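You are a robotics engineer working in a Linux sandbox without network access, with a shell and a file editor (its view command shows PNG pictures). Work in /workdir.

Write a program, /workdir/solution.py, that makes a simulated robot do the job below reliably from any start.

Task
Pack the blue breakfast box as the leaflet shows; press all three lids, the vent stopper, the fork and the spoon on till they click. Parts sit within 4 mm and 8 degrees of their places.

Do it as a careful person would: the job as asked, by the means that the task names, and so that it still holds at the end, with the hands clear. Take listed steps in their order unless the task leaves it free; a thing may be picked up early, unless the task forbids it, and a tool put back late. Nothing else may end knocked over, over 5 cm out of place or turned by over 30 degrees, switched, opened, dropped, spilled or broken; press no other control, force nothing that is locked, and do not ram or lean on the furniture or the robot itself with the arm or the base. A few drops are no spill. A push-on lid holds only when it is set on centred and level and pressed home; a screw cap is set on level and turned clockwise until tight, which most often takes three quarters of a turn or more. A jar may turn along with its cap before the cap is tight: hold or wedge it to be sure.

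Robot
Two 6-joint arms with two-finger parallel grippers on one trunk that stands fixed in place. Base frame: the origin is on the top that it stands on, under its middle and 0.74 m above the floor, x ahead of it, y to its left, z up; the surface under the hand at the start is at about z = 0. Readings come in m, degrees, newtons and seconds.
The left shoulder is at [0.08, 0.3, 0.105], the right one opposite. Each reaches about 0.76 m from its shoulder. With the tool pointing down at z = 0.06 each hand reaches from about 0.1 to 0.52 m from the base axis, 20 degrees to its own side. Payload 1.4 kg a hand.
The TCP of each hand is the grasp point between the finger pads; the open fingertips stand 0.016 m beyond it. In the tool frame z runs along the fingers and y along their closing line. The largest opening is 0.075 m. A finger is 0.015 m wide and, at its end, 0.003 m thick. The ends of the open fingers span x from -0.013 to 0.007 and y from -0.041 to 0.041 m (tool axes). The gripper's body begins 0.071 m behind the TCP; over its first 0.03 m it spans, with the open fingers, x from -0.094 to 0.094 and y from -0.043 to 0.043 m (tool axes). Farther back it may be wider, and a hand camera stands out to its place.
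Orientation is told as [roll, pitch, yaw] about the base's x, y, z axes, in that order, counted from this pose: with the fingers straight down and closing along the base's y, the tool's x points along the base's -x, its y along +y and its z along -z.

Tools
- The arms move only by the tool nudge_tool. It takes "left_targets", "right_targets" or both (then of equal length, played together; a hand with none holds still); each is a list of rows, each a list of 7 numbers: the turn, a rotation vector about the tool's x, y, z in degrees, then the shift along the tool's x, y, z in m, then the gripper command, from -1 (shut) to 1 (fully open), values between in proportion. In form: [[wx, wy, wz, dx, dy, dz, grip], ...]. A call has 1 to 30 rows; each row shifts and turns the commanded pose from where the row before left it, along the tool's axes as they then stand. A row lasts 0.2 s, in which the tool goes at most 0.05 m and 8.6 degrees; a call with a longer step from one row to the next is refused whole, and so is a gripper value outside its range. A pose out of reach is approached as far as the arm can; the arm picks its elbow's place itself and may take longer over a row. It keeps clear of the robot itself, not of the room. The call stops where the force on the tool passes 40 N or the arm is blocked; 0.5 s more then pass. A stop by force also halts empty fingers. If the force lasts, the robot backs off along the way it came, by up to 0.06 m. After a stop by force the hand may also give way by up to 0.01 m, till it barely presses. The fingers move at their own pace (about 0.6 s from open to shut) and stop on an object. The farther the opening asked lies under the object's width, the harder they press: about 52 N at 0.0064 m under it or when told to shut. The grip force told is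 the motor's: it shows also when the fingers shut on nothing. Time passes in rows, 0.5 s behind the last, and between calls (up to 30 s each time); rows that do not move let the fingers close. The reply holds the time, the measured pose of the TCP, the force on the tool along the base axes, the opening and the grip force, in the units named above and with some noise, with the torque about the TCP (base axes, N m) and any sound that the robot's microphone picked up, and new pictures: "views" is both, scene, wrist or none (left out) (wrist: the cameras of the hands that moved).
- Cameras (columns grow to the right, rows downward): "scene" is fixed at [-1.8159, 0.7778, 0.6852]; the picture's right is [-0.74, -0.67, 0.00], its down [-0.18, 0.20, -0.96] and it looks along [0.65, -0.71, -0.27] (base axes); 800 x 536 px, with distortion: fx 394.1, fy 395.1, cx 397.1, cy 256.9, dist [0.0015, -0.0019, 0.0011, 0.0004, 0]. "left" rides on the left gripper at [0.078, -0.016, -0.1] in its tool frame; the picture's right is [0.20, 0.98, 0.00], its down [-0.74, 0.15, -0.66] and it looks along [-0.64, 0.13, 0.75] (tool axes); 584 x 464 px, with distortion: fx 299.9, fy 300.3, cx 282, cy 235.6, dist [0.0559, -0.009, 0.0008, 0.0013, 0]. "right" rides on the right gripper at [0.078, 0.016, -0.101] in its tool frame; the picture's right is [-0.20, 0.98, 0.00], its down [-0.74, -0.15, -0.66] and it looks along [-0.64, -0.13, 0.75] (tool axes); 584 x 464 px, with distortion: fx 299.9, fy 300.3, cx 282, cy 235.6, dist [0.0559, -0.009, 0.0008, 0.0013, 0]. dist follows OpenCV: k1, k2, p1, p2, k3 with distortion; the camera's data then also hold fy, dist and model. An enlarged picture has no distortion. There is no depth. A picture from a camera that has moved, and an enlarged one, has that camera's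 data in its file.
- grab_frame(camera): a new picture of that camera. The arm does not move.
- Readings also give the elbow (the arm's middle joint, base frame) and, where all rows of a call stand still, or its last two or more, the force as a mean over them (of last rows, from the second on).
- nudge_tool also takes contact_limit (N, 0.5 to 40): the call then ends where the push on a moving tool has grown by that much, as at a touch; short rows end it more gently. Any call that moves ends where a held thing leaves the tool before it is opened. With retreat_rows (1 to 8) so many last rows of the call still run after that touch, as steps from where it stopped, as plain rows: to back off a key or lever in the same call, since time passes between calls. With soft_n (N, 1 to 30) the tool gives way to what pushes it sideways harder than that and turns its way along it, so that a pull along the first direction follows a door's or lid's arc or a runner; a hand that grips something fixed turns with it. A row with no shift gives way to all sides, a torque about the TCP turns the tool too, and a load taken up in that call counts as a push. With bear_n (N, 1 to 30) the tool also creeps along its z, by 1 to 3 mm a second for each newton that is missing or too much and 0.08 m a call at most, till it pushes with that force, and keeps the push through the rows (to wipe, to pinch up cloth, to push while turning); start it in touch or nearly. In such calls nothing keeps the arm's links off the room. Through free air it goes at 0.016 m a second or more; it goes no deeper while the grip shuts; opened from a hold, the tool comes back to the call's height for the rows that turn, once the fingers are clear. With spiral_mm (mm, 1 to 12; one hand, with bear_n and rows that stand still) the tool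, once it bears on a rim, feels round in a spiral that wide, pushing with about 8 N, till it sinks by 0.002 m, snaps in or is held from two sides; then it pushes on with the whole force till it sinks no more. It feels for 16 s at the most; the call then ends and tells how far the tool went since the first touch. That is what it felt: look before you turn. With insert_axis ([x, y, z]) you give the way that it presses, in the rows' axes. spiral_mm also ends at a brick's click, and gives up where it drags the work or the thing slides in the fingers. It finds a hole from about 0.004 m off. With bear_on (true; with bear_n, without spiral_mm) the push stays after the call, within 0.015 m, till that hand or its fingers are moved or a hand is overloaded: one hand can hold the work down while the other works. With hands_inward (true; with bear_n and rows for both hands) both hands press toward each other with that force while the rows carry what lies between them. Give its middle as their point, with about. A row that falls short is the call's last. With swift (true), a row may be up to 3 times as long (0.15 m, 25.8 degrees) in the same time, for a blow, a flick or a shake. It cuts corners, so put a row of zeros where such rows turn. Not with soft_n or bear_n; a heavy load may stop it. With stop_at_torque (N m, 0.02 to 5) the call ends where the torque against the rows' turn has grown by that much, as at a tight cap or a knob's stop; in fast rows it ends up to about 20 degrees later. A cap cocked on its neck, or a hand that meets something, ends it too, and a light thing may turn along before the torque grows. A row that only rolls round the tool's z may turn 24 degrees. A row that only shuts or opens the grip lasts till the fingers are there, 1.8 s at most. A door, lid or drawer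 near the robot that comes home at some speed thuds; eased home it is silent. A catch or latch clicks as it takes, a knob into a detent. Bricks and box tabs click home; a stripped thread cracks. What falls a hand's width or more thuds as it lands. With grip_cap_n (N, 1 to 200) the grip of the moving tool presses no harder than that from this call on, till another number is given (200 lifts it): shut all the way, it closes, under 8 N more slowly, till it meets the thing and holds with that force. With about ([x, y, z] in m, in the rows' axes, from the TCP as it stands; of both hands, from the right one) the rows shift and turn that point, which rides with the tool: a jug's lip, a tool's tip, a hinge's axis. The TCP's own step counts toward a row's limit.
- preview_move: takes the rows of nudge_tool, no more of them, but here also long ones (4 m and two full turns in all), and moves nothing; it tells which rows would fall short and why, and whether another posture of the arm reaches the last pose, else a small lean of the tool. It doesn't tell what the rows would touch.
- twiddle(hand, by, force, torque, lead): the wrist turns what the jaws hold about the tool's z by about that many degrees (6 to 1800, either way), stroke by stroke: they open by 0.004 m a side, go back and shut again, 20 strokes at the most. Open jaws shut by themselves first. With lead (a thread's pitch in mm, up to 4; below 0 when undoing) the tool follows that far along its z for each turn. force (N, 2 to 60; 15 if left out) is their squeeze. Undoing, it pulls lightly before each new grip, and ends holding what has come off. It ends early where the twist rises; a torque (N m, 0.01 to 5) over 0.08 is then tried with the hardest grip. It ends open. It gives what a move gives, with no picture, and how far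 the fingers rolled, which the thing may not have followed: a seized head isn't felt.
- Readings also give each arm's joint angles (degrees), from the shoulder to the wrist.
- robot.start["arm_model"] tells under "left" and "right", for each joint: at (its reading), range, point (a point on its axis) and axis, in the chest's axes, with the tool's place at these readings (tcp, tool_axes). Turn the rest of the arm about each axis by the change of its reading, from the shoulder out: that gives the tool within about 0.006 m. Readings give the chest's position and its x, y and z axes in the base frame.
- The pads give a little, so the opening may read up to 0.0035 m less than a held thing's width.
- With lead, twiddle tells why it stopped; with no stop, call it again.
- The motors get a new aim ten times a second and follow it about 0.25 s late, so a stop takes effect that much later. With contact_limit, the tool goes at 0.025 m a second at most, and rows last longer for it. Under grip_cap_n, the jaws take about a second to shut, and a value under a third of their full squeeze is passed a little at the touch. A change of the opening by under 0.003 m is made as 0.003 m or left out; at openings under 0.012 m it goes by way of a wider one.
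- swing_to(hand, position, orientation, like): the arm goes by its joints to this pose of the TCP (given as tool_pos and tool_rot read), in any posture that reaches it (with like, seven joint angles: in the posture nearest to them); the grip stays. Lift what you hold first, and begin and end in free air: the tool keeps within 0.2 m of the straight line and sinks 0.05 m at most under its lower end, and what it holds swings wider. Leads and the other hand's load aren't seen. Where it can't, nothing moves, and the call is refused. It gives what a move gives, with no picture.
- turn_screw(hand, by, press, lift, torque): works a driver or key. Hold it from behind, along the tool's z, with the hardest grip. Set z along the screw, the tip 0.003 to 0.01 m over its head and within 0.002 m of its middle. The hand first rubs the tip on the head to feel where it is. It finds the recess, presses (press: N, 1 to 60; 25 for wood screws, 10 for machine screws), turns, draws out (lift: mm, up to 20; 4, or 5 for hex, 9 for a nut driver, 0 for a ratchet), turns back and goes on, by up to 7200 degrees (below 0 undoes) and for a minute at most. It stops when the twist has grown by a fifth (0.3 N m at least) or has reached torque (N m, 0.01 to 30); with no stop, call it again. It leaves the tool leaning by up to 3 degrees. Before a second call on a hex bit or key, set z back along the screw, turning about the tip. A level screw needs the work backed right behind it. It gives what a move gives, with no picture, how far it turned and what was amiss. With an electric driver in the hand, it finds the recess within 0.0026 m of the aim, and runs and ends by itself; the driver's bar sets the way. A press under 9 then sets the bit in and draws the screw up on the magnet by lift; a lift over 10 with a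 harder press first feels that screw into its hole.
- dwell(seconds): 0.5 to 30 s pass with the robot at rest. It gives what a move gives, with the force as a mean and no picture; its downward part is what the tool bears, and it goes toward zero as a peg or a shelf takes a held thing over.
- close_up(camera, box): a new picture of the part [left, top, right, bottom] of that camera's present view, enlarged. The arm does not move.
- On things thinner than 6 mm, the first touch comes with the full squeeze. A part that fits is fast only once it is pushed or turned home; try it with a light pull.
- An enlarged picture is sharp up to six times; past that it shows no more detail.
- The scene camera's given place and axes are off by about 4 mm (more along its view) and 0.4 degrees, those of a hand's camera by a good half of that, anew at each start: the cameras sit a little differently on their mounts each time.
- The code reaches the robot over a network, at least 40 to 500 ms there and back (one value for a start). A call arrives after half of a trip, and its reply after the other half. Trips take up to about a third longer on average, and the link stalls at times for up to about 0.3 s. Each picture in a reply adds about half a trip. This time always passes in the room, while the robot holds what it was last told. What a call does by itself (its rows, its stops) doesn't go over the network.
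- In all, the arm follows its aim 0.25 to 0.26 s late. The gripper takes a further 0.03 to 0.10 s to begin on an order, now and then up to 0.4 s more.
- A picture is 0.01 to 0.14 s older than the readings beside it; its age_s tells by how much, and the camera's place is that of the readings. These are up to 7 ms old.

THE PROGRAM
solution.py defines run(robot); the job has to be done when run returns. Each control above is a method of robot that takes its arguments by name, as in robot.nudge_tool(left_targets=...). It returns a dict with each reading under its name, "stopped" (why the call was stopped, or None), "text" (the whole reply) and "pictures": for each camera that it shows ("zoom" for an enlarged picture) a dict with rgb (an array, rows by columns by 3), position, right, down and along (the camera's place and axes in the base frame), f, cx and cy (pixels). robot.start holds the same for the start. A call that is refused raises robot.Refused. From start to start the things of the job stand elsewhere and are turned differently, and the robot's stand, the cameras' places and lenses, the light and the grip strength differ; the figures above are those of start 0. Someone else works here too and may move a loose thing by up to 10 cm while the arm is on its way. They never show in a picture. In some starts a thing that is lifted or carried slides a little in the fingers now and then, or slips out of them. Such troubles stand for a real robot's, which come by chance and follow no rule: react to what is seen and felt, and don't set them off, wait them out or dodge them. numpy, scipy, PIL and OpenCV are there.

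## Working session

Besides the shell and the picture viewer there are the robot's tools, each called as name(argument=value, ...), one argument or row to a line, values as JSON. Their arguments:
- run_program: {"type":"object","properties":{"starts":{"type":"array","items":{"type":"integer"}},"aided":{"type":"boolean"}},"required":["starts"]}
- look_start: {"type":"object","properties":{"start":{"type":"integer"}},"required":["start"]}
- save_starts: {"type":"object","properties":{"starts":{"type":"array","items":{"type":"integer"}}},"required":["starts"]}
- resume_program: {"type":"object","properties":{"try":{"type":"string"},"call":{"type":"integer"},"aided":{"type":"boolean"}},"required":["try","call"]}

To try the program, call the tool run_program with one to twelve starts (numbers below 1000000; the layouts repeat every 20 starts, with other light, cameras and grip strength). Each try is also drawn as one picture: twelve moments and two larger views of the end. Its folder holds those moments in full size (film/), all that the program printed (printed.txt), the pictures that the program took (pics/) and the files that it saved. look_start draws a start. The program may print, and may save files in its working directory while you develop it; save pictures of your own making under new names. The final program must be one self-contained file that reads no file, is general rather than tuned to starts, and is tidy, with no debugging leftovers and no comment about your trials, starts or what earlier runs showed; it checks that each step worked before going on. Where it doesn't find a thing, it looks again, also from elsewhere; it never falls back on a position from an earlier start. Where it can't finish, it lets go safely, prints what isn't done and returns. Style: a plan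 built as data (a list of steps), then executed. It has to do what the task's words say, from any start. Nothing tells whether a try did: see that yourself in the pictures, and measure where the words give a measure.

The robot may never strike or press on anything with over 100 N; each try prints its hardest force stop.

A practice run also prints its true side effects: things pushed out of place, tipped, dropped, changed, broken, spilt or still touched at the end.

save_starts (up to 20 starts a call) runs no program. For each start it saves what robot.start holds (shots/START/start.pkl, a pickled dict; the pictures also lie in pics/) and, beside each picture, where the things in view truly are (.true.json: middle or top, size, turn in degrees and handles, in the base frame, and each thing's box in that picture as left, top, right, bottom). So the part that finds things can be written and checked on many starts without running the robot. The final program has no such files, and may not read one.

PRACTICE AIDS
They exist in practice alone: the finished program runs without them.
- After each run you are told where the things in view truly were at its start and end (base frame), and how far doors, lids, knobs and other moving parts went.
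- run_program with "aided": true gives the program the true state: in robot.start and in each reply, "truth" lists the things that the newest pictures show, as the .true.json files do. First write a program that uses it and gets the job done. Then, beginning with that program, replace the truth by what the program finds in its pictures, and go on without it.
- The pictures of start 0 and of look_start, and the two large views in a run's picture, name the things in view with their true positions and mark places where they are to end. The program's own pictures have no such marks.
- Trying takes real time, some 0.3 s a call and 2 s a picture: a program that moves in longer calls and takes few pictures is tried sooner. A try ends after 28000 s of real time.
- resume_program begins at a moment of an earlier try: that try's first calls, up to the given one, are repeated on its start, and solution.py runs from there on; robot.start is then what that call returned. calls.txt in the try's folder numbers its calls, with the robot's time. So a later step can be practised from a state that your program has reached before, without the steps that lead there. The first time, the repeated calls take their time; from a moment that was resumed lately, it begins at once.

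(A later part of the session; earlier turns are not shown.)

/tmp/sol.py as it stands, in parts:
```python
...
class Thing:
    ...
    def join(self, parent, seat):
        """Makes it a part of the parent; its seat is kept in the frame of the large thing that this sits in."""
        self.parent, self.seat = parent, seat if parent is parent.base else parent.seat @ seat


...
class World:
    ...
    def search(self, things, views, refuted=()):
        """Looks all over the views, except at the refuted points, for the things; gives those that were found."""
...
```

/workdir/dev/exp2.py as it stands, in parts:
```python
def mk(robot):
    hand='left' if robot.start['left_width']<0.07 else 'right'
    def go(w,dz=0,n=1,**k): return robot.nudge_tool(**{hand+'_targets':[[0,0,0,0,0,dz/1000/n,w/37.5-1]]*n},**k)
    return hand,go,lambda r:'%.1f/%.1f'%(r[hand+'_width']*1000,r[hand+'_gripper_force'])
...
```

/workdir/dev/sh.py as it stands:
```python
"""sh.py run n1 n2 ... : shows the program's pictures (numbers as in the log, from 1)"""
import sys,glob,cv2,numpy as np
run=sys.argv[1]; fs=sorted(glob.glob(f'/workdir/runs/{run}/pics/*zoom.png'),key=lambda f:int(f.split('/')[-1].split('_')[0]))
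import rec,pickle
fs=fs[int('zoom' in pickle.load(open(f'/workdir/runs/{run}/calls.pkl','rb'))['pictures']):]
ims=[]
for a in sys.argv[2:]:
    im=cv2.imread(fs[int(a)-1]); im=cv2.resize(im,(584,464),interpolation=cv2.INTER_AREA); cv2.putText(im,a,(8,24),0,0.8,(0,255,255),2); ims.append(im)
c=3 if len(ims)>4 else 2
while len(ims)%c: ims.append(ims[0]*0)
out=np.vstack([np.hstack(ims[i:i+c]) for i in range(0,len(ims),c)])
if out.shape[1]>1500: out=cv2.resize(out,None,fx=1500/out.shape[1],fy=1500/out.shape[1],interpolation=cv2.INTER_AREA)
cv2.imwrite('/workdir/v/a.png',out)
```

run_program(
  starts=[60,68,69,77,64,86,80,81,82,83,85,87],
  aided=true,
)

```text
start 60: the program ran to its end; ended at 893 s after 508 calls; force stops 0; side effects: none; picture: runs/057_start60/film.png
truly, at the start (base frame, m): blue breakfast box middle [0.306, -0.043, 0.028], turned -97.0 degrees; long divider middle [0.404, 0.128, 0.033], turned -90.0 degrees; short divider middle [0.259, 0.13, 0.033], turned 0.0 degrees; green dip pot middle [0.135, 0.151, 0.018], turned -166.0 degrees; red dip pot middle [0.234, 0.295, 0.028], turned -90.0 degrees; toasted sandwich middle [0.501, 0.359, 0.024], turned -55.0 degrees; toasted sandwich middle [0.173, 0.007, 0.016], turned -111.0 degrees; red pot lid middle [0.291, 0.379, 0.015], turned -117.0 degrees; box lid middle [0.461, -0.399, 0.026], turned -171.0 degrees; orange fork middle [0.234, -0.309, 0.023], turned -90.0 degrees; orange spoon middle [0.294, -0.308, 0.023], turned -90.0 degrees; black packing board middle [0.344, -0.355, 0.009], turned -90.0 degrees; grey packing board middle [0.344, 0.235, 0.013], turned -90.0 degrees; leaflet middle [0.609, -0.066, 0.133], turned -91.0 degrees; napkin middle [0.326,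 -0.62, 0.024], its own corners [[0.333, -0.635, 0.001], [0.389, -0.701, 0.005], [0.402, -0.629, 0.031], [0.207, -0.533, 0.003]], 23% lying open
truly, at the end (base frame, m): blue breakfast box middle [0.306, -0.042, 0.028], turned -97.0 degrees; long divider middle [0.303, -0.064, 0.027], turned -97.0 degrees; toasted sandwich middle [0.284, -0.002, 0.02], turned -97.0 degrees; box lid middle [0.306, -0.042, 0.064], turned -98.0 degrees; orange vent stopper middle [0.297, -0.116, 0.063], turned -20.0 degrees; orange fork middle [0.264, -0.036, 0.068], turned -98.0 degrees; orange spoon middle [0.349, -0.047, 0.068], turned -97.0 degrees; napkin middle [0.326, -0.62, 0.024], its own corners [[0.333, -0.635, 0.001], [0.389, -0.701, 0.005], [0.402, -0.629, 0.031], [0.207, -0.533, 0.003]], 23% lying open; black packing board middle [0.344, -0.355, 0.009], turned -90.0 degrees; grey packing board middle [0.344, 0.235, 0.013], turned -90.0 degrees

start 68: the program ran to its end; ended at 912 s after 483 calls; force stops 0; side effects: none; picture: runs/057_start68/film.png
truly, at the start (base frame, m): blue breakfast box middle [0.301, -0.072, 0.028], turned -95.0 degrees; long divider middle [0.404, 0.128, 0.033], turned -90.0 degrees; short divider middle [0.259, 0.13, 0.033], turned 0.0 degrees; green dip pot middle [0.385, 0.397, 0.024], turned 157.0 degrees; red dip pot middle [0.234, 0.295, 0.028], turned -90.0 degrees; toasted sandwich middle [0.22, 0.391, 0.025], turned 165.0 degrees; toasted sandwich middle [0.493, 0.198, 0.026], turned 165.0 degrees; green pot lid middle [0.314, 0.21, 0.015], turned -90.0 degrees; red pot lid middle [0.189, 0.091, 0.011], turned 85.0 degrees; box lid middle [0.384, -0.321, 0.026], turned -91.0 degrees; orange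 fork middle [0.214, -0.303, 0.023], turned -91.0 degrees; orange spoon middle [0.274, -0.304, 0.023], turned -91.0 degrees; grey packing board middle [0.344, 0.235, 0.013], turned -90.0 degrees; black packing board middle [0.324, -0.351, 0.009], turned -91.0 degrees; leaflet middle [0.596, -0.06, 0.133], turned -90.0 degrees; napkin middle [0.326, -0.62, 0.024], its own corners [[0.333, -0.635, 0.001], [0.389, -0.701, 0.005], [0.402, -0.629, 0.031], [0.207, -0.533, 0.003]], 23% lying open
truly, at the end (base frame, m): blue breakfast box middle [0.301, -0.074, 0.028], turned -95.0 degrees; long divider middle [0.299, -0.096, 0.027], turned -95.0 degrees; green dip pot middle [0.328, -0.134, 0.022], turned 37.0 degrees; toasted sandwich middle [0.332, -0.039, 0.02], turned 85.0 degrees; box lid middle [0.301, -0.074, 0.064], turned -95.0 degrees; orange vent stopper middle [0.294, -0.148, 0.063], turned -17.0 degrees; orange fork middle [0.258, -0.07, 0.068], turned -95.0 degrees; orange spoon middle [0.344, -0.078, 0.068], turned -95.0 degrees; napkin middle [0.326, -0.62, 0.024], its own corners [[0.333, -0.635, 0.001], [0.389, -0.701, 0.005], [0.402, -0.629, 0.031], [0.207, -0.533, 0.003]], 23% lying open; black packing board middle [0.324, -0.351, 0.009], turned -91.0 degrees; grey packing board middle [0.344, 0.235, 0.013], turned -90.0 degrees

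start 69: the program ran to its end; ended at 837 s after 486 calls; force stops 0; side effects: none; picture: runs/057_start69/film.png
truly, at the start (base frame, m): blue breakfast box middle [0.334, -0.075, 0.028], turned -84.0 degrees; long divider middle [0.404, 0.128, 0.033], turned -90.0 degrees; short divider middle [0.259, 0.13, 0.033], turned 0.0 degrees; green dip pot middle [0.31, 0.072, 0.024], turned 130.0 degrees; red dip pot middle [0.234, 0.295, 0.028], turned -90.0 degrees; toasted sandwich middle [0.139, 0.161, 0.016], turned 44.0 degrees; toasted sandwich middle [0.342, 0.306, 0.026], turned -93.0 degrees; red pot lid middle [0.416, 0.279, 0.015], turned -73.0 degrees; box lid middle [0.404, -0.325, 0.026], turned -90.0 degrees; orange fork middle [0.234, -0.309, 0.023], turned -90.0 degrees; orange spoon middle [0.294, -0.308, 0.023], turned -90.0 degrees; grey packing board middle [0.344, 0.235, 0.013], turned -90.0 degrees; black packing board middle [0.344, -0.355, 0.009], turned -90.0 degrees; leaflet middle [0.612, -0.042, 0.133], turned -88.0 degrees; napkin middle [0.326, -0.62, 0.024], its own corners [[0.333, -0.635, 0.001], [0.389, -0.701, 0.005], [0.402, -0.629, 0.031], [0.207, -0.533, 0.003]], 23% lying open
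truly, at the end (base frame, m): blue breakfast box middle [0.334, -0.075, 0.028], turned -84.0 degrees; long divider middle [0.336, -0.097, 0.027], turned -84.0 degrees; toasted sandwich middle [0.302, -0.043, 0.02], turned 97.0 degrees; red pot lid middle [0.309, -0.136, 0.037], turned 99.0 degrees; box lid middle [0.334, -0.075, 0.064], turned -84.0 degrees; orange vent stopper middle [0.342, -0.149, 0.063], turned 14.0 degrees; orange fork middle [0.291, -0.079, 0.068], turned -84.0 degrees; orange spoon middle [0.376, -0.07, 0.068], turned -84.0 degrees; napkin middle [0.326, -0.62, 0.024], its own corners [[0.333, -0.635, 0.001], [0.389, -0.701, 0.005], [0.402, -0.629, 0.031], [0.207, -0.533, 0.003]], 23% lying open; black packing board middle [0.344, -0.355, 0.009], turned -90.0 degrees; grey packing board middle [0.344, 0.235, 0.013], turned -90.0 degrees

start 77: the program ran to its end; ended at 887 s after 516 calls; force stops 0; side effects: none; picture: runs/057_start77/film.png
truly, at the start (base frame, m): blue breakfast box middle [0.295, -0.049, 0.028], turned -93.0 degrees; long divider middle [0.354, 0.128, 0.033], turned -90.0 degrees; short divider middle [0.209, 0.13, 0.033], turned 0.0 degrees; green dip pot middle [0.125, 0.207, 0.023], turned -12.0 degrees; red dip pot middle [0.184, 0.295, 0.028], turned -90.0 degrees; toasted sandwich middle [0.297, 0.404, 0.023], turned 118.0 degrees; toasted sandwich middle [0.09, 0.127, 0.016], turned -3.0 degrees; red pot lid middle [0.186, 0.369, 0.015], turned 75.0 degrees; box lid middle [0.343, -0.299, 0.026], turned -92.0 degrees; orange vent stopper middle [0.159, -0.177, 0.019], turned -125.0 degrees; orange fork middle [0.173, -0.277, 0.023], turned -92.0 degrees; orange spoon middle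 [0.233, -0.279, 0.023], turned -92.0 degrees; black packing board middle [0.282, -0.327, 0.009], turned -92.0 degrees; grey packing board middle [0.294, 0.235, 0.013], turned -90.0 degrees; leaflet middle [0.551, -0.073, 0.133], turned -89.0 degrees; napkin middle [0.276, -0.62, 0.024], its own corners [[0.283, -0.635, 0.001], [0.339, -0.701, 0.005], [0.352, -0.629, 0.031], [0.157, -0.533, 0.003]], 23% lying open
truly, at the end (base frame, m): blue breakfast box middle [0.298, -0.052, 0.028], turned -93.0 degrees; long divider middle [0.297, -0.073, 0.027], turned -93.0 degrees; toasted sandwich middle [0.273, -0.012, 0.02], turned -92.0 degrees; box lid middle [0.298, -0.052, 0.064], turned -93.0 degrees; orange vent stopper middle [0.294, -0.126, 0.063], turned -127.0 degrees; orange fork middle [0.255, -0.049, 0.068], turned -93.0 degrees; orange spoon middle [0.341, -0.053, 0.068], turned -93.0 degrees; napkin middle [0.276, -0.62, 0.024], its own corners [[0.283, -0.635, 0.001], [0.339, -0.701, 0.005], [0.352, -0.629, 0.031], [0.157, -0.533, 0.003]], 23% lying open; black packing board middle [0.282, -0.327, 0.009], turned -92.0 degrees; grey packing board middle [0.294, 0.235, 0.013], turned -90.0 degrees

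start 64: the program ran to its end; ended at 834 s after 526 calls; force stops 0; side effects: none; picture: runs/057_start64/film.png
truly, at the start (base frame, m): blue breakfast box middle [0.322, 0.031, 0.028], turned -73.0 degrees; long divider middle [0.404, 0.228, 0.033], turned -90.0 degrees; green dip pot middle [0.233, 0.189, 0.028], turned -86.0 degrees; red dip pot middle [0.234, 0.395, 0.028], turned -90.0 degrees; toasted sandwich middle [0.451, 0.381, 0.026], turned -62.0 degrees; toasted sandwich middle [0.306, 0.483, 0.026], turned -41.0 degrees; green pot lid middle [0.314, 0.31, 0.015], turned -90.0 degrees; red pot lid middle [0.019, 0.147, 0.005], turned 150.0 degrees; box lid middle [0.404, -0.225, 0.026], turned -90.0 degrees; orange vent stopper middle [0.446, -0.073, 0.009], turned -44.0 degrees; orange fork middle [0.234, -0.209, 0.023], turned -90.0 degrees; orange spoon middle [0.294, -0.208, 0.023], turned -90.0 degrees; grey packing board middle [0.344, 0.335, 0.013], turned -90.0 degrees; black packing board middle [0.344, -0.255, 0.009], turned -90.0 degrees; napkin middle [0.326, -0.52, 0.024], its own corners [[0.333, -0.535, 0.001], [0.389, -0.601, 0.005], [0.402, -0.529, 0.031], [0.207, -0.433, 0.003]], 23% lying open; leaflet middle [0.617, 0.02, 0.133], turned -91.0 degrees
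truly, at the end (base frame, m): blue breakfast box middle [0.323, 0.029, 0.028], turned -73.0 degrees; long divider middle [0.33, 0.008, 0.027], turned -73.0 degrees; toasted sandwich middle [0.339, 0.074, 0.02], turned 108.0 degrees; toasted sandwich middle [0.286, 0.058, 0.02], turned -72.0 degrees; green pot lid middle [0.369, -0.015, 0.037], turned 107.0 degrees; box lid middle [0.323, 0.029, 0.064], turned -73.0 degrees; orange vent stopper middle [0.345, -0.041, 0.063], turned -178.0 degrees; orange fork middle [0.282, 0.017, 0.068], turned -73.0 degrees; orange spoon middle [0.364, 0.043, 0.068], turned -73.0 degrees; napkin middle [0.326, -0.52, 0.024], its own corners [[0.333, -0.535, 0.001], [0.389, -0.601, 0.005], [0.402, -0.529, 0.031], [0.207, -0.433, 0.003]], 23% lying open; grey packing board middle [0.344, 0.335, 0.013], turned -90.0 degrees; black packing board middle [0.344, -0.255, 0.009], turned -90.0 degrees

start 86: the program ran to its end; ended at 1074 s after 518 calls; force stops 0; side effects: lunch sandwich1 broken; picture: runs/057_start86/film.png
truly, at the start (base frame, m): blue breakfast box middle [0.286, 0.203, 0.028], turned -90.0 degrees; long divider middle [0.354, 0.378, 0.033], turned -90.0 degrees; short divider middle [0.209, 0.38, 0.033], turned 0.0 degrees; green dip pot middle [0.101, 0.532, 0.018], turned 6.0 degrees; red dip pot middle [0.184, 0.545, 0.028], turned -90.0 degrees; toasted sandwich middle [0.461, 0.559, 0.023], turned 127.0 degrees; toasted sandwich middle [0.358, 0.567, 0.026], turned -105.0 degrees; green pot lid middle [0.264, 0.46, 0.015], turned -90.0 degrees; red pot lid middle [0.397, 0.431, 0.015], turned -2.0 degrees; box lid middle [0.391, -0.117, 0.026], turned 167.0 degrees; orange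 vent stopper middle [0.096, 0.022, 0.009], turned -165.0 degrees; orange fork middle [0.172, -0.039, 0.023], turned -93.0 degrees; orange spoon middle [0.231, -0.042, 0.023], turned -93.0 degrees; napkin middle [0.276, -0.37, 0.024], its own corners [[0.283, -0.385, 0.001], [0.339, -0.451, 0.005], [0.352, -0.379, 0.031], [0.157, -0.283, 0.003]], 23% lying open; grey packing board middle [0.294, 0.485, 0.013], turned -90.0 degrees; black packing board middle [0.279, -0.091, 0.009], turned -93.0 degrees
truly, at the end (base frame, m): blue breakfast box middle [0.285, 0.203, 0.028], turned -89.0 degrees; long divider middle [0.286, 0.181, 0.027], turned -90.0 degrees; short divider middle [0.286, 0.146, 0.027], turned -90.0 degrees; green dip pot middle [0.316, 0.145, 0.022], turned -10.0 degrees; red dip pot middle [0.255, 0.144, 0.022], turned 150.0 degrees; toasted sandwich middle [0.477, 0.587, 0.021], turned 122.0 degrees; toasted sandwich middle [0.258, 0.239, 0.02], turned 90.0 degrees; green pot lid middle [0.316, 0.145, 0.037], turned 153.0 degrees; red pot lid middle [0.255, 0.144, 0.037], turned -63.0 degrees; box lid middle [0.391, -0.117, 0.026], turned 167.0 degrees; orange vent stopper middle [0.096, 0.022, 0.009], turned -165.0 degrees; orange fork middle [0.172, -0.039, 0.023], turned -93.0 degrees; orange spoon middle [0.231, -0.042, 0.023], turned -93.0 degrees; grey packing board middle [0.294, 0.486, 0.013], turned -90.0 degrees; napkin middle [0.276, -0.37, 0.024], its own corners [[0.283, -0.385, 0.001], [0.339, -0.451, 0.005], [0.352, -0.379, 0.031], [0.157, -0.283, 0.003]], 23% lying open
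Stopped, as no hand can take the second sandwich to its place. Not done: second sandwich, red pot lid, green pot lid, first sandwich, box lid, stopper, fork, spoon

start 80: the program ran to its end; ended at 844 s after 483 calls; force stops 0; side effects: none; picture: runs/057_start80/film.png
truly, at the start (base frame, m): blue breakfast box middle [0.306, -0.043, 0.028], turned -97.0 degrees; long divider middle [0.404, 0.128, 0.033], turned -90.0 degrees; green dip pot middle [0.135, 0.151, 0.018], turned -166.0 degrees; red dip pot middle [0.234, 0.295, 0.028], turned -90.0 degrees; toasted sandwich middle [0.501, 0.359, 0.024], turned -55.0 degrees; toasted sandwich middle [0.173, 0.007, 0.016], turned -111.0 degrees; green pot lid middle [0.314, 0.21, 0.015], turned -90.0 degrees; red pot lid middle [0.291, 0.379, 0.015], turned -117.0 degrees; box lid middle [0.461, -0.399, 0.026], turned -171.0 degrees; orange vent stopper middle [0.163, -0.28, 0.009], turned -146.0 degrees; orange fork middle [0.234, -0.309, 0.023], turned -90.0 degrees; orange spoon middle [0.294, -0.308, 0.023], turned -90.0 degrees; black packing board middle [0.344, -0.355, 0.009], turned -90.0 degrees; grey packing board middle [0.344, 0.235, 0.013], turned -90.0 degrees; leaflet middle [0.609, -0.066, 0.133], turned -91.0 degrees; napkin middle [0.326, -0.62, 0.024], its own corners [[0.333, -0.635, 0.001], [0.389, -0.701, 0.005], [0.402, -0.629, 0.031], [0.207, -0.533, 0.003]], 23% lying open
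truly, at the end (base frame, m): blue breakfast box middle [0.306, -0.046, 0.028], turned -98.0 degrees; long divider middle [0.302, -0.068, 0.027], turned -98.0 degrees; toasted sandwich middle [0.283, -0.004, 0.02], turned -98.0 degrees; box lid middle [0.306, -0.046, 0.064], turned -98.0 degrees; orange vent stopper middle [0.296, -0.119, 0.063], turned -152.0 degrees; orange fork middle [0.263, -0.04, 0.068], turned -98.0 degrees; orange spoon middle [0.348, -0.051, 0.068], turned -97.0 degrees; napkin middle [0.326, -0.62, 0.024], its own corners [[0.333, -0.635, 0.001], [0.389, -0.701, 0.005], [0.402, -0.629, 0.031], [0.207, -0.533, 0.003]], 23% lying open; black packing board middle [0.344, -0.355, 0.009], turned -90.0 degrees; grey packing board middle [0.344, 0.235, 0.013], turned -90.0 degrees

start 81: the program ran to its end; ended at 1144 s after 549 calls; force stops 0; side effects: none; picture: runs/057_start81/film.png
truly, at the start (base frame, m): blue breakfast box middle [0.326, 0.015, 0.028], turned -97.0 degrees; long divider middle [0.404, 0.228, 0.033], turned -90.0 degrees; green dip pot middle [0.24, 0.146, 0.021], turned -1.0 degrees; red dip pot middle [0.234, 0.395, 0.028], turned -90.0 degrees; toasted sandwich middle [0.159, 0.455, 0.016], turned -91.0 degrees; toasted sandwich middle [0.519, 0.322, 0.021], turned -109.0 degrees; green pot lid middle [0.314, 0.31, 0.015], turned -90.0 degrees; red pot lid middle [0.144, 0.194, 0.005], turned 165.0 degrees; box lid middle [0.404, -0.225, 0.026], turned -90.0 degrees; orange fork middle [0.234, -0.209, 0.023], turned -90.0 degrees; orange spoon middle [0.294, -0.208, 0.023], turned -90.0 degrees; grey packing board middle [0.344, 0.335, 0.013], turned -90.0 degrees; black packing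 board middle [0.344, -0.255, 0.009], turned -90.0 degrees; napkin middle [0.326, -0.52, 0.024], its own corners [[0.333, -0.535, 0.001], [0.389, -0.601, 0.005], [0.402, -0.529, 0.031], [0.207, -0.433, 0.003]], 23% lying open; leaflet middle [0.596, 0.04, 0.133], turned -90.0 degrees; black parts board middle [0.384, 0.35, -0.271], turned -90.0 degrees
truly, at the end (base frame, m): blue breakfast box middle [0.325, 0.015, 0.028], turned -97.0 degrees; long divider middle [0.322, -0.006, 0.027], turned -97.0 degrees; toasted sandwich middle [0.356, 0.049, 0.02], turned 83.0 degrees; green pot lid middle [0.349, -0.047, 0.037], turned -114.0 degrees; box lid middle [0.325, 0.015, 0.064], turned -97.0 degrees; orange vent stopper middle [0.316, -0.058, 0.063], turned 52.0 degrees; orange fork middle [0.283, 0.021, 0.068], turned -97.0 degrees; orange spoon middle [0.368, 0.011, 0.068], turned -97.0 degrees; napkin middle [0.326, -0.52, 0.024], its own corners [[0.333, -0.535, 0.001], [0.389, -0.601, 0.005], [0.402, -0.529, 0.031], [0.207, -0.433, 0.003]], 23% lying open; grey packing board middle [0.344, 0.335, 0.013], turned -90.0 degrees; black packing board middle [0.344, -0.255, 0.009], turned -90.0 degrees

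start 82: the program ran to its end; ended at 781 s after 468 calls; force stops 0; side effects: none; picture: runs/057_start82/film.png
truly, at the start (base frame, m): blue breakfast box middle [0.327, -0.044, 0.028], turned -98.0 degrees; long divider middle [0.404, 0.128, 0.033], turned -90.0 degrees; green dip pot middle [0.151, 0.164, 0.018], turned 115.0 degrees; red dip pot middle [0.234, 0.295, 0.028], turned -90.0 degrees; toasted sandwich middle [0.34, 0.293, 0.026], turned 19.0 degrees; toasted sandwich middle [0.181, 0.005, 0.016], turned -160.0 degrees; green pot lid middle [0.314, 0.21, 0.015], turned -90.0 degrees; red pot lid middle [0.332, 0.384, 0.015], turned -77.0 degrees; box lid middle [0.381, -0.314, 0.026], turned -94.0 degrees; orange fork middle [0.212, -0.285, 0.023], turned -94.0 degrees; orange spoon middle [0.272, -0.289, 0.023], turned -94.0 degrees; grey packing board middle [0.344, 0.235, 0.013], turned -90.0 degrees; black packing board middle [0.319, -0.339, 0.009], turned -94.0 degrees; leaflet middle [0.6, -0.051, 0.133], turned -90.0 degrees; napkin middle [0.326, -0.62, 0.024], its own corners [[0.333, -0.635, 0.001], [0.389, -0.701, 0.005], [0.402, -0.629, 0.031], [0.207, -0.533, 0.003]], 23% lying open
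truly, at the end (base frame, m): blue breakfast box middle [0.326, -0.041, 0.028], turned -98.0 degrees; long divider middle [0.323, -0.063, 0.027], turned -98.0 degrees; toasted sandwich middle [0.305, 0.0, 0.02], turned -98.0 degrees; red pot lid middle [0.287, -0.094, 0.037], turned 4.0 degrees; box lid middle [0.326, -0.041, 0.064], turned -98.0 degrees; orange vent stopper middle [0.315, -0.115, 0.063], turned 63.0 degrees; orange fork middle [0.284, -0.035, 0.068], turned -99.0 degrees; orange spoon middle [0.369, -0.047, 0.068], turned -99.0 degrees; napkin middle [0.326, -0.62, 0.024], its own corners [[0.333, -0.635, 0.001], [0.389, -0.701, 0.005], [0.402, -0.629, 0.031], [0.207, -0.533, 0.003]], 23% lying open; black packing board middle [0.319, -0.339, 0.009], turned -94.0 degrees; grey packing board middle [0.344, 0.235, 0.013], turned -90.0 degrees

start 83: the program ran to its end; ended at 1166 s after 529 calls; force stops 0; side effects: none; picture: runs/057_start83/film.png
truly, at the start (base frame, m): blue breakfast box middle [0.281, -0.025, 0.028], turned -107.0 degrees; long divider middle [0.354, 0.178, 0.033], turned -90.0 degrees; green dip pot middle [0.382, 0.473, 0.021], turned 175.0 degrees; red dip pot middle [0.184, 0.345, 0.028], turned -90.0 degrees; toasted sandwich middle [0.405, 0.367, 0.026], turned -7.0 degrees; toasted sandwich middle [0.373, 0.291, 0.026], turned -170.0 degrees; green pot lid middle [0.264, 0.26, 0.015], turned -90.0 degrees; red pot lid middle [0.131, 0.182, 0.012], turned 78.0 degrees; box lid middle [0.342, -0.275, 0.026], turned -88.0 degrees; orange vent stopper middle [0.131, -0.12, 0.009], turned 8.0 degrees; orange fork middle [0.172, -0.264, 0.023], turned -88.0 degrees; orange spoon middle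 [0.232, -0.262, 0.023], turned -88.0 degrees; grey packing board middle [0.294, 0.285, 0.013], turned -90.0 degrees; black packing board middle [0.283, -0.307, 0.009], turned -88.0 degrees; leaflet middle [0.566, -0.034, 0.133], turned -91.0 degrees; napkin middle [0.276, -0.57, 0.024], its own corners [[0.283, -0.585, 0.001], [0.339, -0.651, 0.005], [0.352, -0.579, 0.031], [0.157, -0.483, 0.003]], 23% lying open
truly, at the end (base frame, m): blue breakfast box middle [0.281, -0.023, 0.028], turned -106.0 degrees; long divider middle [0.275, -0.044, 0.027], turned -106.0 degrees; green dip pot middle [0.294, -0.087, 0.022], turned 0.0 degrees; toasted sandwich middle [0.266, 0.02, 0.02], turned -106.0 degrees; toasted sandwich middle [0.318, 0.005, 0.02], turned -106.0 degrees; box lid middle [0.281, -0.023, 0.064], turned -106.0 degrees; orange vent stopper middle [0.261, -0.094, 0.063], turned 99.0 degrees; orange fork middle [0.24, -0.011, 0.068], turned -106.0 degrees; orange spoon middle [0.323, -0.034, 0.068], turned -106.0 degrees; napkin middle [0.276, -0.57, 0.024], its own corners [[0.283, -0.585, 0.001], [0.339, -0.651, 0.005], [0.352, -0.579, 0.031], [0.157, -0.483, 0.003]], 23% lying open; black packing board middle [0.283, -0.307, 0.009], turned -88.0 degrees; grey packing board middle [0.294, 0.285, 0.013], turned -90.0 degrees

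start 85: the program ran to its end; ended at 1062 s after 503 calls; force stops 0; side effects: none; picture: runs/057_start85/film.png
truly, at the start (base frame, m): blue breakfast box middle [0.341, -0.057, 0.028], turned -98.0 degrees; long divider middle [0.404, 0.128, 0.033], turned -90.0 degrees; short divider middle [0.259, 0.13, 0.033], turned 0.0 degrees; green dip pot middle [0.385, 0.295, 0.028], turned -43.0 degrees; red dip pot middle [0.234, 0.295, 0.028], turned -90.0 degrees; toasted sandwich middle [0.484, 0.338, 0.026], turned 50.0 degrees; toasted sandwich middle [0.334, 0.4, 0.023], turned -78.0 degrees; red pot lid middle [0.134, 0.182, 0.005], turned -126.0 degrees; box lid middle [0.378, -0.319, 0.026], turned -88.0 degrees; orange fork middle [0.207, -0.31, 0.023], turned -88.0 degrees; orange spoon middle [0.267, -0.307, 0.023], turned -88.0 degrees; grey packing board middle [0.344, 0.235, 0.013], turned -90.0 degrees; black packing board middle [0.319, -0.352, 0.009], turned -88.0 degrees; leaflet middle [0.607, -0.068, 0.133], turned -87.0 degrees; napkin middle [0.326, -0.62, 0.024], its own corners [[0.333, -0.635, 0.001], [0.389, -0.701, 0.005], [0.402, -0.629, 0.031], [0.207, -0.533, 0.003]], 23% lying open
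truly, at the end (base frame, m): blue breakfast box middle [0.341, -0.059, 0.028], turned -98.0 degrees; long divider middle [0.337, -0.081, 0.027], turned -98.0 degrees; green dip pot middle [0.361, -0.12, 0.022], turned -145.0 degrees; toasted sandwich middle [0.374, -0.025, 0.02], turned -98.0 degrees; toasted sandwich middle [0.318, -0.017, 0.02], turned 82.0 degrees; box lid middle [0.341, -0.059, 0.064], turned -98.0 degrees; orange vent stopper middle [0.33, -0.132, 0.063], turned 174.0 degrees; orange fork middle [0.298, -0.052, 0.068], turned -98.0 degrees; orange spoon middle [0.383, -0.065, 0.068], turned -98.0 degrees; napkin middle [0.326, -0.62, 0.024], its own corners [[0.333, -0.635, 0.001], [0.389, -0.701, 0.005], [0.402, -0.629, 0.031], [0.207, -0.533, 0.003]], 23% lying open; black packing board middle [0.319, -0.352, 0.009], turned -88.0 degrees; grey packing board middle [0.344, 0.235, 0.013], turned -90.0 degrees

start 87: the program ran to its end; ended at 941 s after 468 calls; force stops 0; side effects: none; picture: runs/057_start87/film.png
truly, at the start (base frame, m): blue breakfast box middle [0.305, 0.029, 0.028], turned -91.0 degrees; long divider middle [0.404, 0.228, 0.033], turned -90.0 degrees; green dip pot middle [0.436, 0.117, 0.018], turned 69.0 degrees; red dip pot middle [0.234, 0.395, 0.028], turned -90.0 degrees; toasted sandwich middle [0.404, 0.295, 0.026], turned -135.0 degrees; toasted sandwich middle [0.344, 0.469, 0.026], turned -10.0 degrees; green pot lid middle [0.314, 0.31, 0.015], turned -90.0 degrees; red pot lid middle [0.039, 0.113, 0.005], turned -37.0 degrees; box lid middle [0.404, -0.225, 0.026], turned -90.0 degrees; orange fork middle [0.234, -0.209, 0.023], turned -90.0 degrees; orange spoon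 middle [0.294, -0.208, 0.023], turned -90.0 degrees; grey packing board middle [0.344, 0.335, 0.013], turned -90.0 degrees; black packing board middle [0.344, -0.255, 0.009], turned -90.0 degrees; napkin middle [0.326, -0.52, 0.024], its own corners [[0.333, -0.535, 0.001], [0.389, -0.601, 0.005], [0.402, -0.529, 0.031], [0.207, -0.433, 0.003]], 23% lying open; leaflet middle [0.609, 0.065, 0.133], turned -89.0 degrees; blue cooling board middle [0.384, -0.27, -0.264], turned -90.0 degrees
truly, at the end (base frame, m): blue breakfast box middle [0.305, 0.03, 0.028], turned -91.0 degrees; long divider middle [0.304, 0.008, 0.027], turned -91.0 degrees; green dip pot middle [0.334, -0.03, 0.022], turned 130.0 degrees; toasted sandwich middle [0.333, 0.066, 0.02], turned 89.0 degrees; toasted sandwich middle [0.279, 0.067, 0.02], turned -91.0 degrees; green pot lid middle [0.334, -0.03, 0.037], turned -150.0 degrees; box lid middle [0.305, 0.03, 0.064], turned -92.0 degrees; orange vent stopper middle [0.303, -0.044, 0.063], turned 28.0 degrees; orange fork middle [0.262, 0.031, 0.068], turned -91.0 degrees; orange spoon middle [0.348, 0.029, 0.068], turned -92.0 degrees; napkin middle [0.326, -0.52, 0.024], its own corners [[0.333, -0.535, 0.001], [0.389, -0.601, 0.005], [0.402, -0.529, 0.031], [0.207, -0.433, 0.003]], 23% lying open; grey packing board middle [0.344, 0.335, 0.013], turned -90.0 degrees; black packing board middle [0.344, -0.255, 0.009], turned -90.0 degrees
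```

```bash
cd /workdir; ./sm runs/057_* | cut -c1-700; cat > dev/sw.py <<'EOF'
"""sw.py glob: the sandwich grips of runs"""
import sys,glob,re,os
for d in sorted(glob.glob('/workdir/runs/'+sys.argv[1])):
    out=[]; cur=None
    for l in open(d+'/log.txt'):
        m=re.match(r'\s+\.\d+ (\w) n\d+ (grip=[234] )?.* w([\d.]+) g(\d+)',l)
        if m and m[2] and cur is None: cur=[]; h=m[1]
        if m and cur is not None and m[1]==h:
            w=float(m[3])
            if not cur or abs(w-cur[-1])>0.4: cur.append(w)
        if cur is not None and (re.search('seated|setback|STEP|carry',l)): out.append('>'.join('%.1f'%w for w in cur if w<46)); cur=None
    print(os.path.basename(d)[-3:],' | '.join(out))
EOF
./py sw.py '057_*'
```

```text
== 057_start60 
#240 first sandwich (left, 5.4, relay, 17, 20);#294 the second sandwich is not where it was;#300 found [134.1 61.8 0 ] 0.000544;
   ld:1.0 sd:1.0 rp:1.6 gp:1.8 rpl:1.9>1.6 gpl:3.3>1.2>1.4 fs:0.6>0.6 ss:0.6 s:1.1 f:1.8 s:0.4
== 057_start64 
#221 red pot lid (right, 13.2, relay, 40, 40);
   ld:0.6 sd:0.2 rp:1.6 gp:1.8 rpl:1.0>1.0 gpl:2.8>2.6 fs:1.1>1.1 ss:1.2 s:0.4 f:0.6 s:1.4
== 057_start68 
#200 green pot lid (left, 4, relay, 0, 0);#203 the green pot lid is not where it was;#207 found [369 200.9 10 ] 0.00175;#214 green pot lid (left, 4.1, relay, 0, 0);
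   ld:1.0 sd:1.7 rp:1.7 gp:1.7>1.7>1.7 rpl:1.4>0.9 gpl:2.7>1.7 fs:0.8>0.8 ss:0.8 s:0.9 f:1.2 s:0.3
== 057_start69 
#94 red pot (left, 3.1, relay, 0, 0);#169 red pot lid (left, 3.7, relay, 0, 0);#221 green pot lid (left, 3.8, relay, 0, 0);
   ld:0.3 sd:1.0 rp:1.1 gp:0.6 rpl:0.9>0.9 gpl:0.8>0.8 fs:2.5>2.5 ss:1.0 s:0.9 f:0.5 s:0.9
== 057_start77 
#97 the red pot is not where it was;#101 found [256.4 335.5 10 ] 0.000947;#140 green pot (left, 6.7, relay, 18, 20);#427 fork (right, 7.1, relay, 10, 10);
   ld:0.2 sd:1.1 rp:1.7 gp:0.6 rpl:2.7>1.2>0.9 gpl:1.1>0.6 fs:1.8>0.1 ss:0.1 s:0.1 f:0.7 s:1.3>1.3
== 057_start80 
#228 first sandwich (left, 5.2, relay, 15, 20);
   ld:1.0 sd:1.0 rp:0.6 gp:0.4>0.4>0.4 rpl:1.1>1.1 gpl:0.4>0.4 fs:0.9>0.9 ss:1.8 s:0.8>0.8>0.8 f:0.8 s:1.1
== 057_start81 
#132 green pot (left, 13.7, relay, 15, 0);#154 green pot (left, 10.9, relay, 45, 45);#342 second sandwich (left, 8.8, relay, 7, 13);
   ld:0.3 sd:0.9 rp:1.3 gp:0.7>0.7>0.7 rpl:1.3>1.3 gpl:1.1>1.1>1.1 fs:0.9>0.9 ss:0.4 s:0.5 f:0.7 s:1.3
== 057_start82 

   ld:0.1 sd:1.4 rp:1.5 gp:1.1 rpl:1.4>0.7 gpl:3.8>1.6>0.7 fs:0.5>0.5 ss:0.4 s:1.0 f:0.6 s:0.4
== 057_start83 
#135 green pot (left, 12.4, relay, 0, 0);#156 green pot (left, 10.9, relay, 45, 45);#215 red pot lid (left, 4.8, relay, 9, 20);
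   ld:1.2 sd:0.8 rp:1.3 gp:0.8 rpl:1.2>1.2 gpl:1.6>2.2 fs:0.9>0.9 ss:0.2 s:0.6 f:1.2 s:1.1
== 057_start85 
#122 green pot (left, 3.9, relay, 0, 0);#209 green pot lid (left, 3.8, relay, 0, 0);
   ld:0.1 sd:0.2 rp:0.5 gp:0.9>0.9>0.9 rpl:0.5>1.3 gpl:1.0>0.1 fs:2.4>1.8>1.4 ss:1.9 s:0.7 f:1.1 s:0.6
== 057_start86 Stopped, as no hand can take the second sandwich to its place. Not done: second sandwich, red pot lid, green pot lid, first sandwich, box lid, stopper, fork, spoon
#117 the red pot is not where it was;#121 found [261.8 534.5 10 ] 0.000709;#279 the first sandwich is not where it was;#283 found [380.9 570 10 ] 0.000595;#292 the first sandwich is not where it was;#296 found [381.1 569.3 10 ] 0.00202;#344 second sandwich (left, 11.6, relay, 8, 19);#372 the hand is empty;#376 found [495.4 569.2 0 ] 0.00435;#383 second sandwich (left, 11.5, relay, 10, 16);#410 the second sandwich is not in the hand;#414 found [497.3 573.7 0 ] 0.00308;#420 second sandwich (left, 12.5, relay, 10, 16);#434 the second sandwich is not in the hand;#438 found [499.2 577 0 ] 0.00314;#444 second sandwich (left, 12.5, relay, 10, 16);#469 the second sandwich is not in the hand;#473 fou
   ld:1.1 sd:0.5 rp:0.5>0.5>0.5 gp:0.5 rpl:0.5 gpl:0.5 fs:1.2
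== 057_start87 

   ld:1.2 sd:0.5 rp:0.7>0.7>0.7 gp:0.7 rpl:0.7>0.7 gpl:0.7>0.7 fs:1.1>0.3 ss:1.1 s:0.3 f:0.2 s:0.2
t60 43.5>38.6 | 38.6>45.6 |  | 40.5>40.9>39.8>41.0>36.7>45.6
t64 38.7>45.8 | 40.3>38.9
t68 38.2>45.9 | 41.4>40.7>39.7>39.3
t69 38.4 | 39.4>38.8>45.9
t77 37.0 | 39.6>38.8>45.8
t80 40.5>40.5>37.7 | 40.8>39.4>45.6 | 43.2>39.1
t81 37.8>45.6 | 39.4 | 37.8
t82 38.2 | 38.5
t83 39.3>38.7 | 40.3>40.8>41.0>38.7>45.5
t85 40.4>38.4 | 45.0>38.6>45.6 | 38.4>45.6
t86 42.5>40.6>39.8>39.8 | 42.9>42.9>43.7>42.5>44.9>43.7>43.3>43.7>0.0 | 43.3>42.5>42.5>44.1>42.9>42.5>38.6 | 41.7>42.5>38.2 | 42.5>42.1>40.2>41.7>41.0>37.8 | 44.5>40.2>42.1>44.5>40.2>41.0>38.2
t87 39.0 | 40.6>41.0>39.8>39.8
```

```bash
cd /workdir; ./lg 057_start86 344 470 135 | grep -v allows | head -100
```

```text
#344/114 sight box [0.1 -0.1 0.1 1.1 1.3 0.9] m1.00 s364
#344/114 sight first sandwich [0 0 -0.5 1.3 -1.5 0.2] m1.00 s220
#344/114 seated [0 0 -0.5 1.2 0.2 0.2] est(-36.3 -26.8 20.7 -0.5) true(-36.5 -26.4 20 -1 t0)
#344/114 STEP second sandwich
#344/114 carry second sandwich ('left', 11.6, 'relay', 8, 19)
 .347 l n33 [458.9 553.3 101 ] F [-6 -6 -2] w74.9 g0 
#348/115 sight second sandwich [-0.2 -2 -0.3 3.3 -3.6 -1.8] m0.70 s281
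 .349 l n4 grip=2 [466.1 547.7 69 ] F [4 3 2] w60.1 g0 
#350/116 sight second sandwich [0.3 -0.5 -0.4 0.5 -1.1 -1] m0.63 s265
 .351 l n2 cont=15 [464.9 548.3 61.3] F [3 1 1] w59.3 g0 
 .352 l n6 cont=15 [464 547.3 36 ] F [2 1 1] w59.3 g0 
#352/116 down 1.23 [0.2 0.1 0 0.7 1.1 -1.4]
 .353 l n1 [465.7 548.8 36.6] F [0 -0 -1] w42.9 g3 
 .354 l n1 grip=2 [465.9 548.7 36.6] F [-1 0 0] w42.9 g2 
 .355 l n1 grip=2 [465.2 548.4 36.5] F [-1 -0 -0] w58.9 g0 
 .356 l n1 cont=15 [463.1 547.6 32.2] F [5 5 1] w58.9 g0 
 .357 l n1 [464 547.9 33.4] F [2 1 1] w46.4 g2 
 .358 l n1 grip=2 [464.3 548.1 33.9] F [3 2 1] w42.9 g3 
 .359 l n1 grip=2 [463.5 547.4 33.4] F [1 1 0] w58.9 g0 
 .360 l n1 cont=15 [465.1 549.6 35.2] F [-6 -6 1] w58.9 g0 
 .361 l n1 [465.2 550.2 34.8] F [1 -1 1] w43.7 g8 
 .362 l n1 grip=2 [465.4 550.3 34.9] F [-1 -0 0] w42.5 g3 
 .363 l n1 grip=3 [465.5 550.3 34.9] F [-1 -1 0] w42.5 g2 
 .364 l n1 grip=2 [465 549.8 35.6] F [-2 -2 0] w58.5 g0 
 .365 l n1 cont=15 [464.3 548.8 31.8] F [5 4 -0] w58.5 g0 
 .366 l n1 [465 548.8 34.1] F [5 6 2] w44.9 g8 
 .367 l n1 grip=2 [465.2 548.8 33.8] F [2 2 1] w43.7 g3 
 .368 l n1 grip=3 [465.2 548.8 33.8] F [2 2 2] w43.3 g3 
 .369 l n1 grip=4 [465.2 548.8 33.8] F [2 2 1] w43.7 g2 
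 .372 l n6 [463.3 544.7 143.1] F [-6 -5 -4] w0 g0 
#372/116 setback the hand is empty
#372/116 find second sandwich
 .373 l n6 [377.7 599.1 191.7] F [-1 -2 -3] w74.9 g0 
 .375 l n8 [431.2 520.4 196.5] F [-3 -3 -3] w74.9 g0 
#376/118 search second sandwich [495.4 569.2 0 ] 0.00435 m0.83 s566
#376/118 found [495.4 569.2 0 ] 0.00435
 .377 l n10 [428.7 543.9 117.5] F [4 4 2] w74.9 g0 
 .379 l n21 [438.7 591.5 126.3] F [-3 -3 -3] w74.9 g0 
 .382 l n37 [430 475.2 143.2] F [4 1 0] w74.9 g0 
#383/121 orient second sandwich 7.93 m0.72 s804
#383/121 carry second sandwich ('left', 11.5, 'relay', 10, 16)
 .385 l n37 [474.8 562.9 93.3] F [-8 -5 -3] w74.9 g0 
#386/122 sight second sandwich [0.4 0.3 0.3 -1.6 1.2 -0.7] m0.79 s279
 .387 l n4 grip=2 [472.2 562.7 62.3] F [-3 -1 -1] w57.3 g0 
#388/123 sight second sandwich [-0.3 0 -0.2 -0.1 -0.8 -0.6] m0.67 s276
 .389 l n1 cont=15 [474.2 563.2 60.1] F [-1 0 0] w56.2 g0 
 .390 l n6 cont=15 [473.1 562.3 31.4] F [1 0 2] w56.2 g0 
#390/123 down -0.708 [0.3 -0.1 0 -0.4 -0.8 0.6]
 .391 l n1 [473.4 562.8 30.7] F [2 0 1] w43.3 g4 
 .392 l n1 grip=2 [473.4 562.9 30.8] F [0 -1 0] w42.5 g2 
 .393 l n1 grip=2 [473.5 562.9 30.9] F [0 1 0] w55.8 g0 
 .394 l n1 cont=15 [473.6 563.3 34 ] F [-8 -5 -1] w55.8 g0 
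 .395 l n1 [474.8 563.5 34 ] F [8 3 3] w42.5 g2 
 .396 l n1 grip=2 [474.7 563.4 33.6] F [3 1 2] w42.1 g3 
 .397 l n1 grip=2 [474.8 563.4 33.7] F [1 1 1] w56.2 g0 
 .398 l n1 cont=15 [472.9 562.4 29 ] F [-4 -2 -2] w56.2 g0 
 .399 l n1 [473 563.1 31.3] F [6 3 3] w44.1 g6 
 .400 l n1 grip=2 [473.3 563.1 30.9] F [2 2 1] w42.9 g2 
 .401 l n1 grip=3 [473.6 563.4 30.8] F [3 2 1] w42.9 g2 
 .402 l n1 grip=2 [473.5 562.6 30.6] F [-2 -1 1] w56.2 g0 
 .403 l n1 cont=15 [474.5 562.9 35.7] F [-4 -2 0] w56.2 g0 
 .404 l n1 [474.7 563 34 ] F [-9 -4 -0] w42.5 g2 
 .405 l n1 grip=2 [474.8 563 34.4] F [-4 -2 -0] w42.5 g3 
 .406 l n1 grip=3 [474.8 563 34.4] F [-4 -2 -0] w42.5 g2 
 .408 l n1 grip=4 [475.1 563.4 34.4] F [4 2 2] w38.6 g2 
 .408 l n1 grip=4 [475.1 563.4 34.4] F [4 2 2] w38.6 g2 
 .409 l n1 [475.1 563.9 34.4] F [-3 -2 -1] w55.8 g0 
 .410 l n3 [474.3 562.7 58.4] F [-2 -0 -1] w55.8 g0 
#410/123 setback the second sandwich is not in the hand
#410/123 find second sandwich
 .411 l n8 [441 527.7 194.5] F [2 1 1] w74.9 g0 
 .413 l n4 [431.3 451.8 241.3] F [6 0 3] w74.9 g0 
#414/125 search second sandwich [497.3 573.7 0 ] 0.00308 m0.90 s570
#414/125 found [497.3 573.7 0 ] 0.00308
 .415 l n11 [419 562.1 107.1] F [-4 -4 -2] w74.9 g0 
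 .417 l n28 [457.4 510.4 118.6] F [-3 -1 -1] w74.9 g0 
 .419 l n6 [367.4 568.4 120.1] F [1 0 1] w74.9 g0 
#420/128 orient second sandwich 8.07 m0.70 s793
#420/128 carry second sandwich ('left', 12.5, 'relay', 10, 16)
 .421 l n19 [473.1 565.9 93.1] F [-6 -3 -1] w74.9 g0 
#422/129 sight second sandwich [0.5 0.1 0.1 -0.5 -0.5 -0.4] m0.76 s279
 .423 l n4 grip=2 [475.5 567.9 61.2] F [-4 -3 -2] w55.8 g0 
#424/130 sight second sandwich [-0.1 0 -0.1 -0.2 -0.6 -0.6] m0.67 s249
 .425 l n1 cont=15 [475.5 567.9 57.9] F [2 1 0] w55.8 g0 
 .426 l n6 cont=15 [474.8 566.6 32.6] F [0 -0 1] w55.8 g0 
#426/130 down 1.16 [-0.1 0 -0.1 -0.7 -0.5 -1.3]
 .427 l n1 [474.9 567.4 31.7] F [4 2 2] w41.7 g3 
 .428 l n1 grip=2 [474.8 567.4 31.7] F [3 2 1] w41.7 g3 
 .429 l n1 grip=2 [475.2 566.9 31.9] F [-1 -1 -1] w55 g0 
 .430 l n1 cont=15 [475 567.2 32 ] F [-9 -4 -2] w55 g0 
 .431 l n1 [476.1 568.2 33.3] F [9 3 2] w42.5 g2 
 .432 l n1 grip=2 [476.9 568.1 33.1] F [6 3 3] w38.2 g3 
 .433 l n1 [476.3 567.9 31.3] F [2 1 1] w56.2 g0 
 .434 l n3 [476 567.7 67.8] F [3 2 1] w56.2 g0 
#434/130 setback the second sandwich is not in the hand
#434/130 find second sandwich
 .435 l n8 [439.4 526.9 193.8] F [7 1 3] w74.9 g0 
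 .437 l n4 [434.7 454.1 240.6] F [6 -1 2] w74.9 g0 
#438/132 search second sandwich [499.2 577 0 ] 0.00314 m0.90 s571
#438/132 found [499.2 577 0 ] 0.00314
```

```bash
cd /workdir; cat >> dev/exp2.py <<'EOF'
def small(robot,n,cap=4,wide=52):
    hand,go,f=mk(robot); res=[]
    for i in range(n):
        go(wide+i%4*1.3,grip_cap_n=2); robot.dwell(seconds=2); out=[]; ask=38
        r=go(38); out.append(f(r)); 
        for k in range(3):
            w=r[hand+'_width']*1000
            if w<39.6: break
            ask=w-3.2; r=go(ask,grip_cap_n=cap+0.5*k); out.append(f(r))
        go(ask,grip_cap_n=2)
        d=robot.dwell(seconds=2); out.append(f(d))
        res.append('>'.join(o.split('/')[0] for o in out[:-1])+'~'+out[-1])
        if d[hand+'_gripper_force']+0.8*(d[hand+'_width']*1000-40)<-0.2: break
    print(len(res),*res)
    go(wide)
EOF
cat > solution.py <<'EOF'
import sys; sys.path.insert(0,'/workdir/dev')
from exp2 import *
def run(robot): small(robot,45)
EOF
```

```text
(no output)
```

resume_program(
  try="041_start60",
  call=297,
)

```text
start 60: the program ran to its end; ended at 614 s after 18 calls; force stops 0; side effects: lunch sandwich2 broken; picture: runs/058_start60/film.png
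truly, at the start (base frame, m): blue breakfast box middle [0.306, -0.043, 0.028], turned -97.0 degrees; long divider middle [0.404, 0.128, 0.033], turned -90.0 degrees; short divider middle [0.259, 0.13, 0.033], turned 0.0 degrees; green dip pot middle [0.135, 0.151, 0.018], turned -166.0 degrees; red dip pot middle [0.234, 0.295, 0.028], turned -90.0 degrees; toasted sandwich middle [0.501, 0.359, 0.024], turned -55.0 degrees; toasted sandwich middle [0.173, 0.007, 0.016], turned -111.0 degrees; red pot lid middle [0.291, 0.379, 0.015], turned -117.0 degrees; box lid middle [0.461, -0.399, 0.026], turned -171.0 degrees; orange fork middle [0.234, -0.309, 0.023], turned -90.0 degrees; orange spoon middle [0.294, -0.308, 0.023], turned -90.0 degrees; black packing board middle [0.344, -0.355, 0.009], turned -90.0 degrees; grey packing board middle [0.344, 0.235, 0.013], turned -90.0 degrees; leaflet middle [0.609, -0.066, 0.133], turned -91.0 degrees; napkin middle [0.326, -0.62, 0.024], its own corners [[0.333, -0.635, 0.001], [0.389, -0.701, 0.005], [0.402, -0.629, 0.031], [0.207, -0.533, 0.003]], 23% lying open
truly, at the end (base frame, m): blue breakfast box middle [0.306, -0.045, 0.028], turned -97.0 degrees; long divider middle [0.303, -0.067, 0.027], turned -98.0 degrees; toasted sandwich middle [0.284, -0.003, 0.02], turned -97.0 degrees; toasted sandwich middle [0.173, 0.007, 0.016], turned -111.0 degrees; green pot lid middle [0.329, -0.106, 0.037], turned 7.0 degrees; box lid middle [0.461, -0.399, 0.026], turned -171.0 degrees; orange spoon middle [0.294, -0.308, 0.023], turned -90.0 degrees; grey packing board middle [0.344, 0.235, 0.013], turned -90.0 degrees; black packing board middle [0.344, -0.355, 0.009], turned -90.0 degrees; leaflet middle [0.609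, -0.066, 0.133], turned -91.0 degrees
3 41.3>36.9~36.9/4.5 41.5>34.8~38.1/2.2 36.5~36.6/1.8
```

resume_program(
  try="057_start86",
  call=352,
)

```text
start 86: the program ran to its end; ended at 886 s after 73 calls; force stops 0; side effects: none; picture: runs/059_start86/film.png
truly, at the start (base frame, m): blue breakfast box middle [0.286, 0.203, 0.028], turned -90.0 degrees; long divider middle [0.354, 0.378, 0.033], turned -90.0 degrees; short divider middle [0.209, 0.38, 0.033], turned 0.0 degrees; green dip pot middle [0.101, 0.532, 0.018], turned 6.0 degrees; red dip pot middle [0.184, 0.545, 0.028], turned -90.0 degrees; toasted sandwich middle [0.461, 0.559, 0.023], turned 127.0 degrees; toasted sandwich middle [0.358, 0.567, 0.026], turned -105.0 degrees; green pot lid middle [0.264, 0.46, 0.015], turned -90.0 degrees; red pot lid middle [0.397, 0.431, 0.015], turned -2.0 degrees; box lid middle [0.391, -0.117, 0.026], turned 167.0 degrees; orange vent stopper middle [0.096, 0.022, 0.009], turned -165.0 degrees; orange fork middle [0.172, -0.039, 0.023], turned -93.0 degrees; orange spoon middle [0.231, -0.042, 0.023], turned -93.0 degrees; napkin middle [0.276, -0.37, 0.024], its own corners [[0.283, -0.385, 0.001], [0.339, -0.451, 0.005], [0.352, -0.379, 0.031], [0.157, -0.283, 0.003]], 23% lying open; grey packing board middle [0.294, 0.485, 0.013], turned -90.0 degrees; black packing board middle [0.279, -0.091, 0.009], turned -93.0 degrees
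truly, at the end (base frame, m): blue breakfast box middle [0.285, 0.203, 0.028], turned -89.0 degrees; long divider middle [0.286, 0.181, 0.027], turned -90.0 degrees; short divider middle [0.286, 0.146, 0.027], turned -90.0 degrees; green dip pot middle [0.316, 0.145, 0.022], turned -10.0 degrees; red dip pot middle [0.255, 0.144, 0.022], turned 150.0 degrees; toasted sandwich middle [0.471, 0.564, 0.022], turned 127.0 degrees; toasted sandwich middle [0.258, 0.239, 0.02], turned 90.0 degrees; green pot lid middle [0.316, 0.145, 0.037], turned 153.0 degrees; red pot lid middle [0.255, 0.144, 0.037], turned -63.0 degrees; box lid middle [0.391, -0.117, 0.026], turned 167.0 degrees; orange vent stopper middle [0.096, 0.022, 0.009], turned -165.0 degrees; orange fork middle [0.172, -0.039, 0.023], turned -93.0 degrees; orange spoon middle [0.231, -0.042, 0.023], turned -93.0 degrees; grey packing board middle [0.294, 0.486, 0.013], turned -90.0 degrees; napkin middle [0.276, -0.37, 0.024], its own corners [[0.283, -0.385, 0.001], [0.339, -0.451, 0.005], [0.352, -0.379, 0.031], [0.157, -0.283, 0.003]], 23% lying open; leaflet middle [0.558, 0.196, 0.133], turned -90.0 degrees
10 43.7>42.1>42.1>38.2~38.2/6.2 43.7>40.6>40.6>40.6~40.6/3.3 42.1>41.3>41.3>41.3~41.3/3.2 43.7>39.4~39.4/4.5 42.1>41.0>40.6>40.6~40.6/3.3 44.1>41.0>41.0>41.0~41.0/3.1 41.7>41.3>41.3>41.0~41.0/2.9 43.3>40.6>36.7~36.7/4.0 39.8>37.1~37.1/3.2 37.1~37.1/0.1
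```

```bash
cd /workdir; ./py sh.py 057_start86 115 116 119 123
```

```text
(no output)
```

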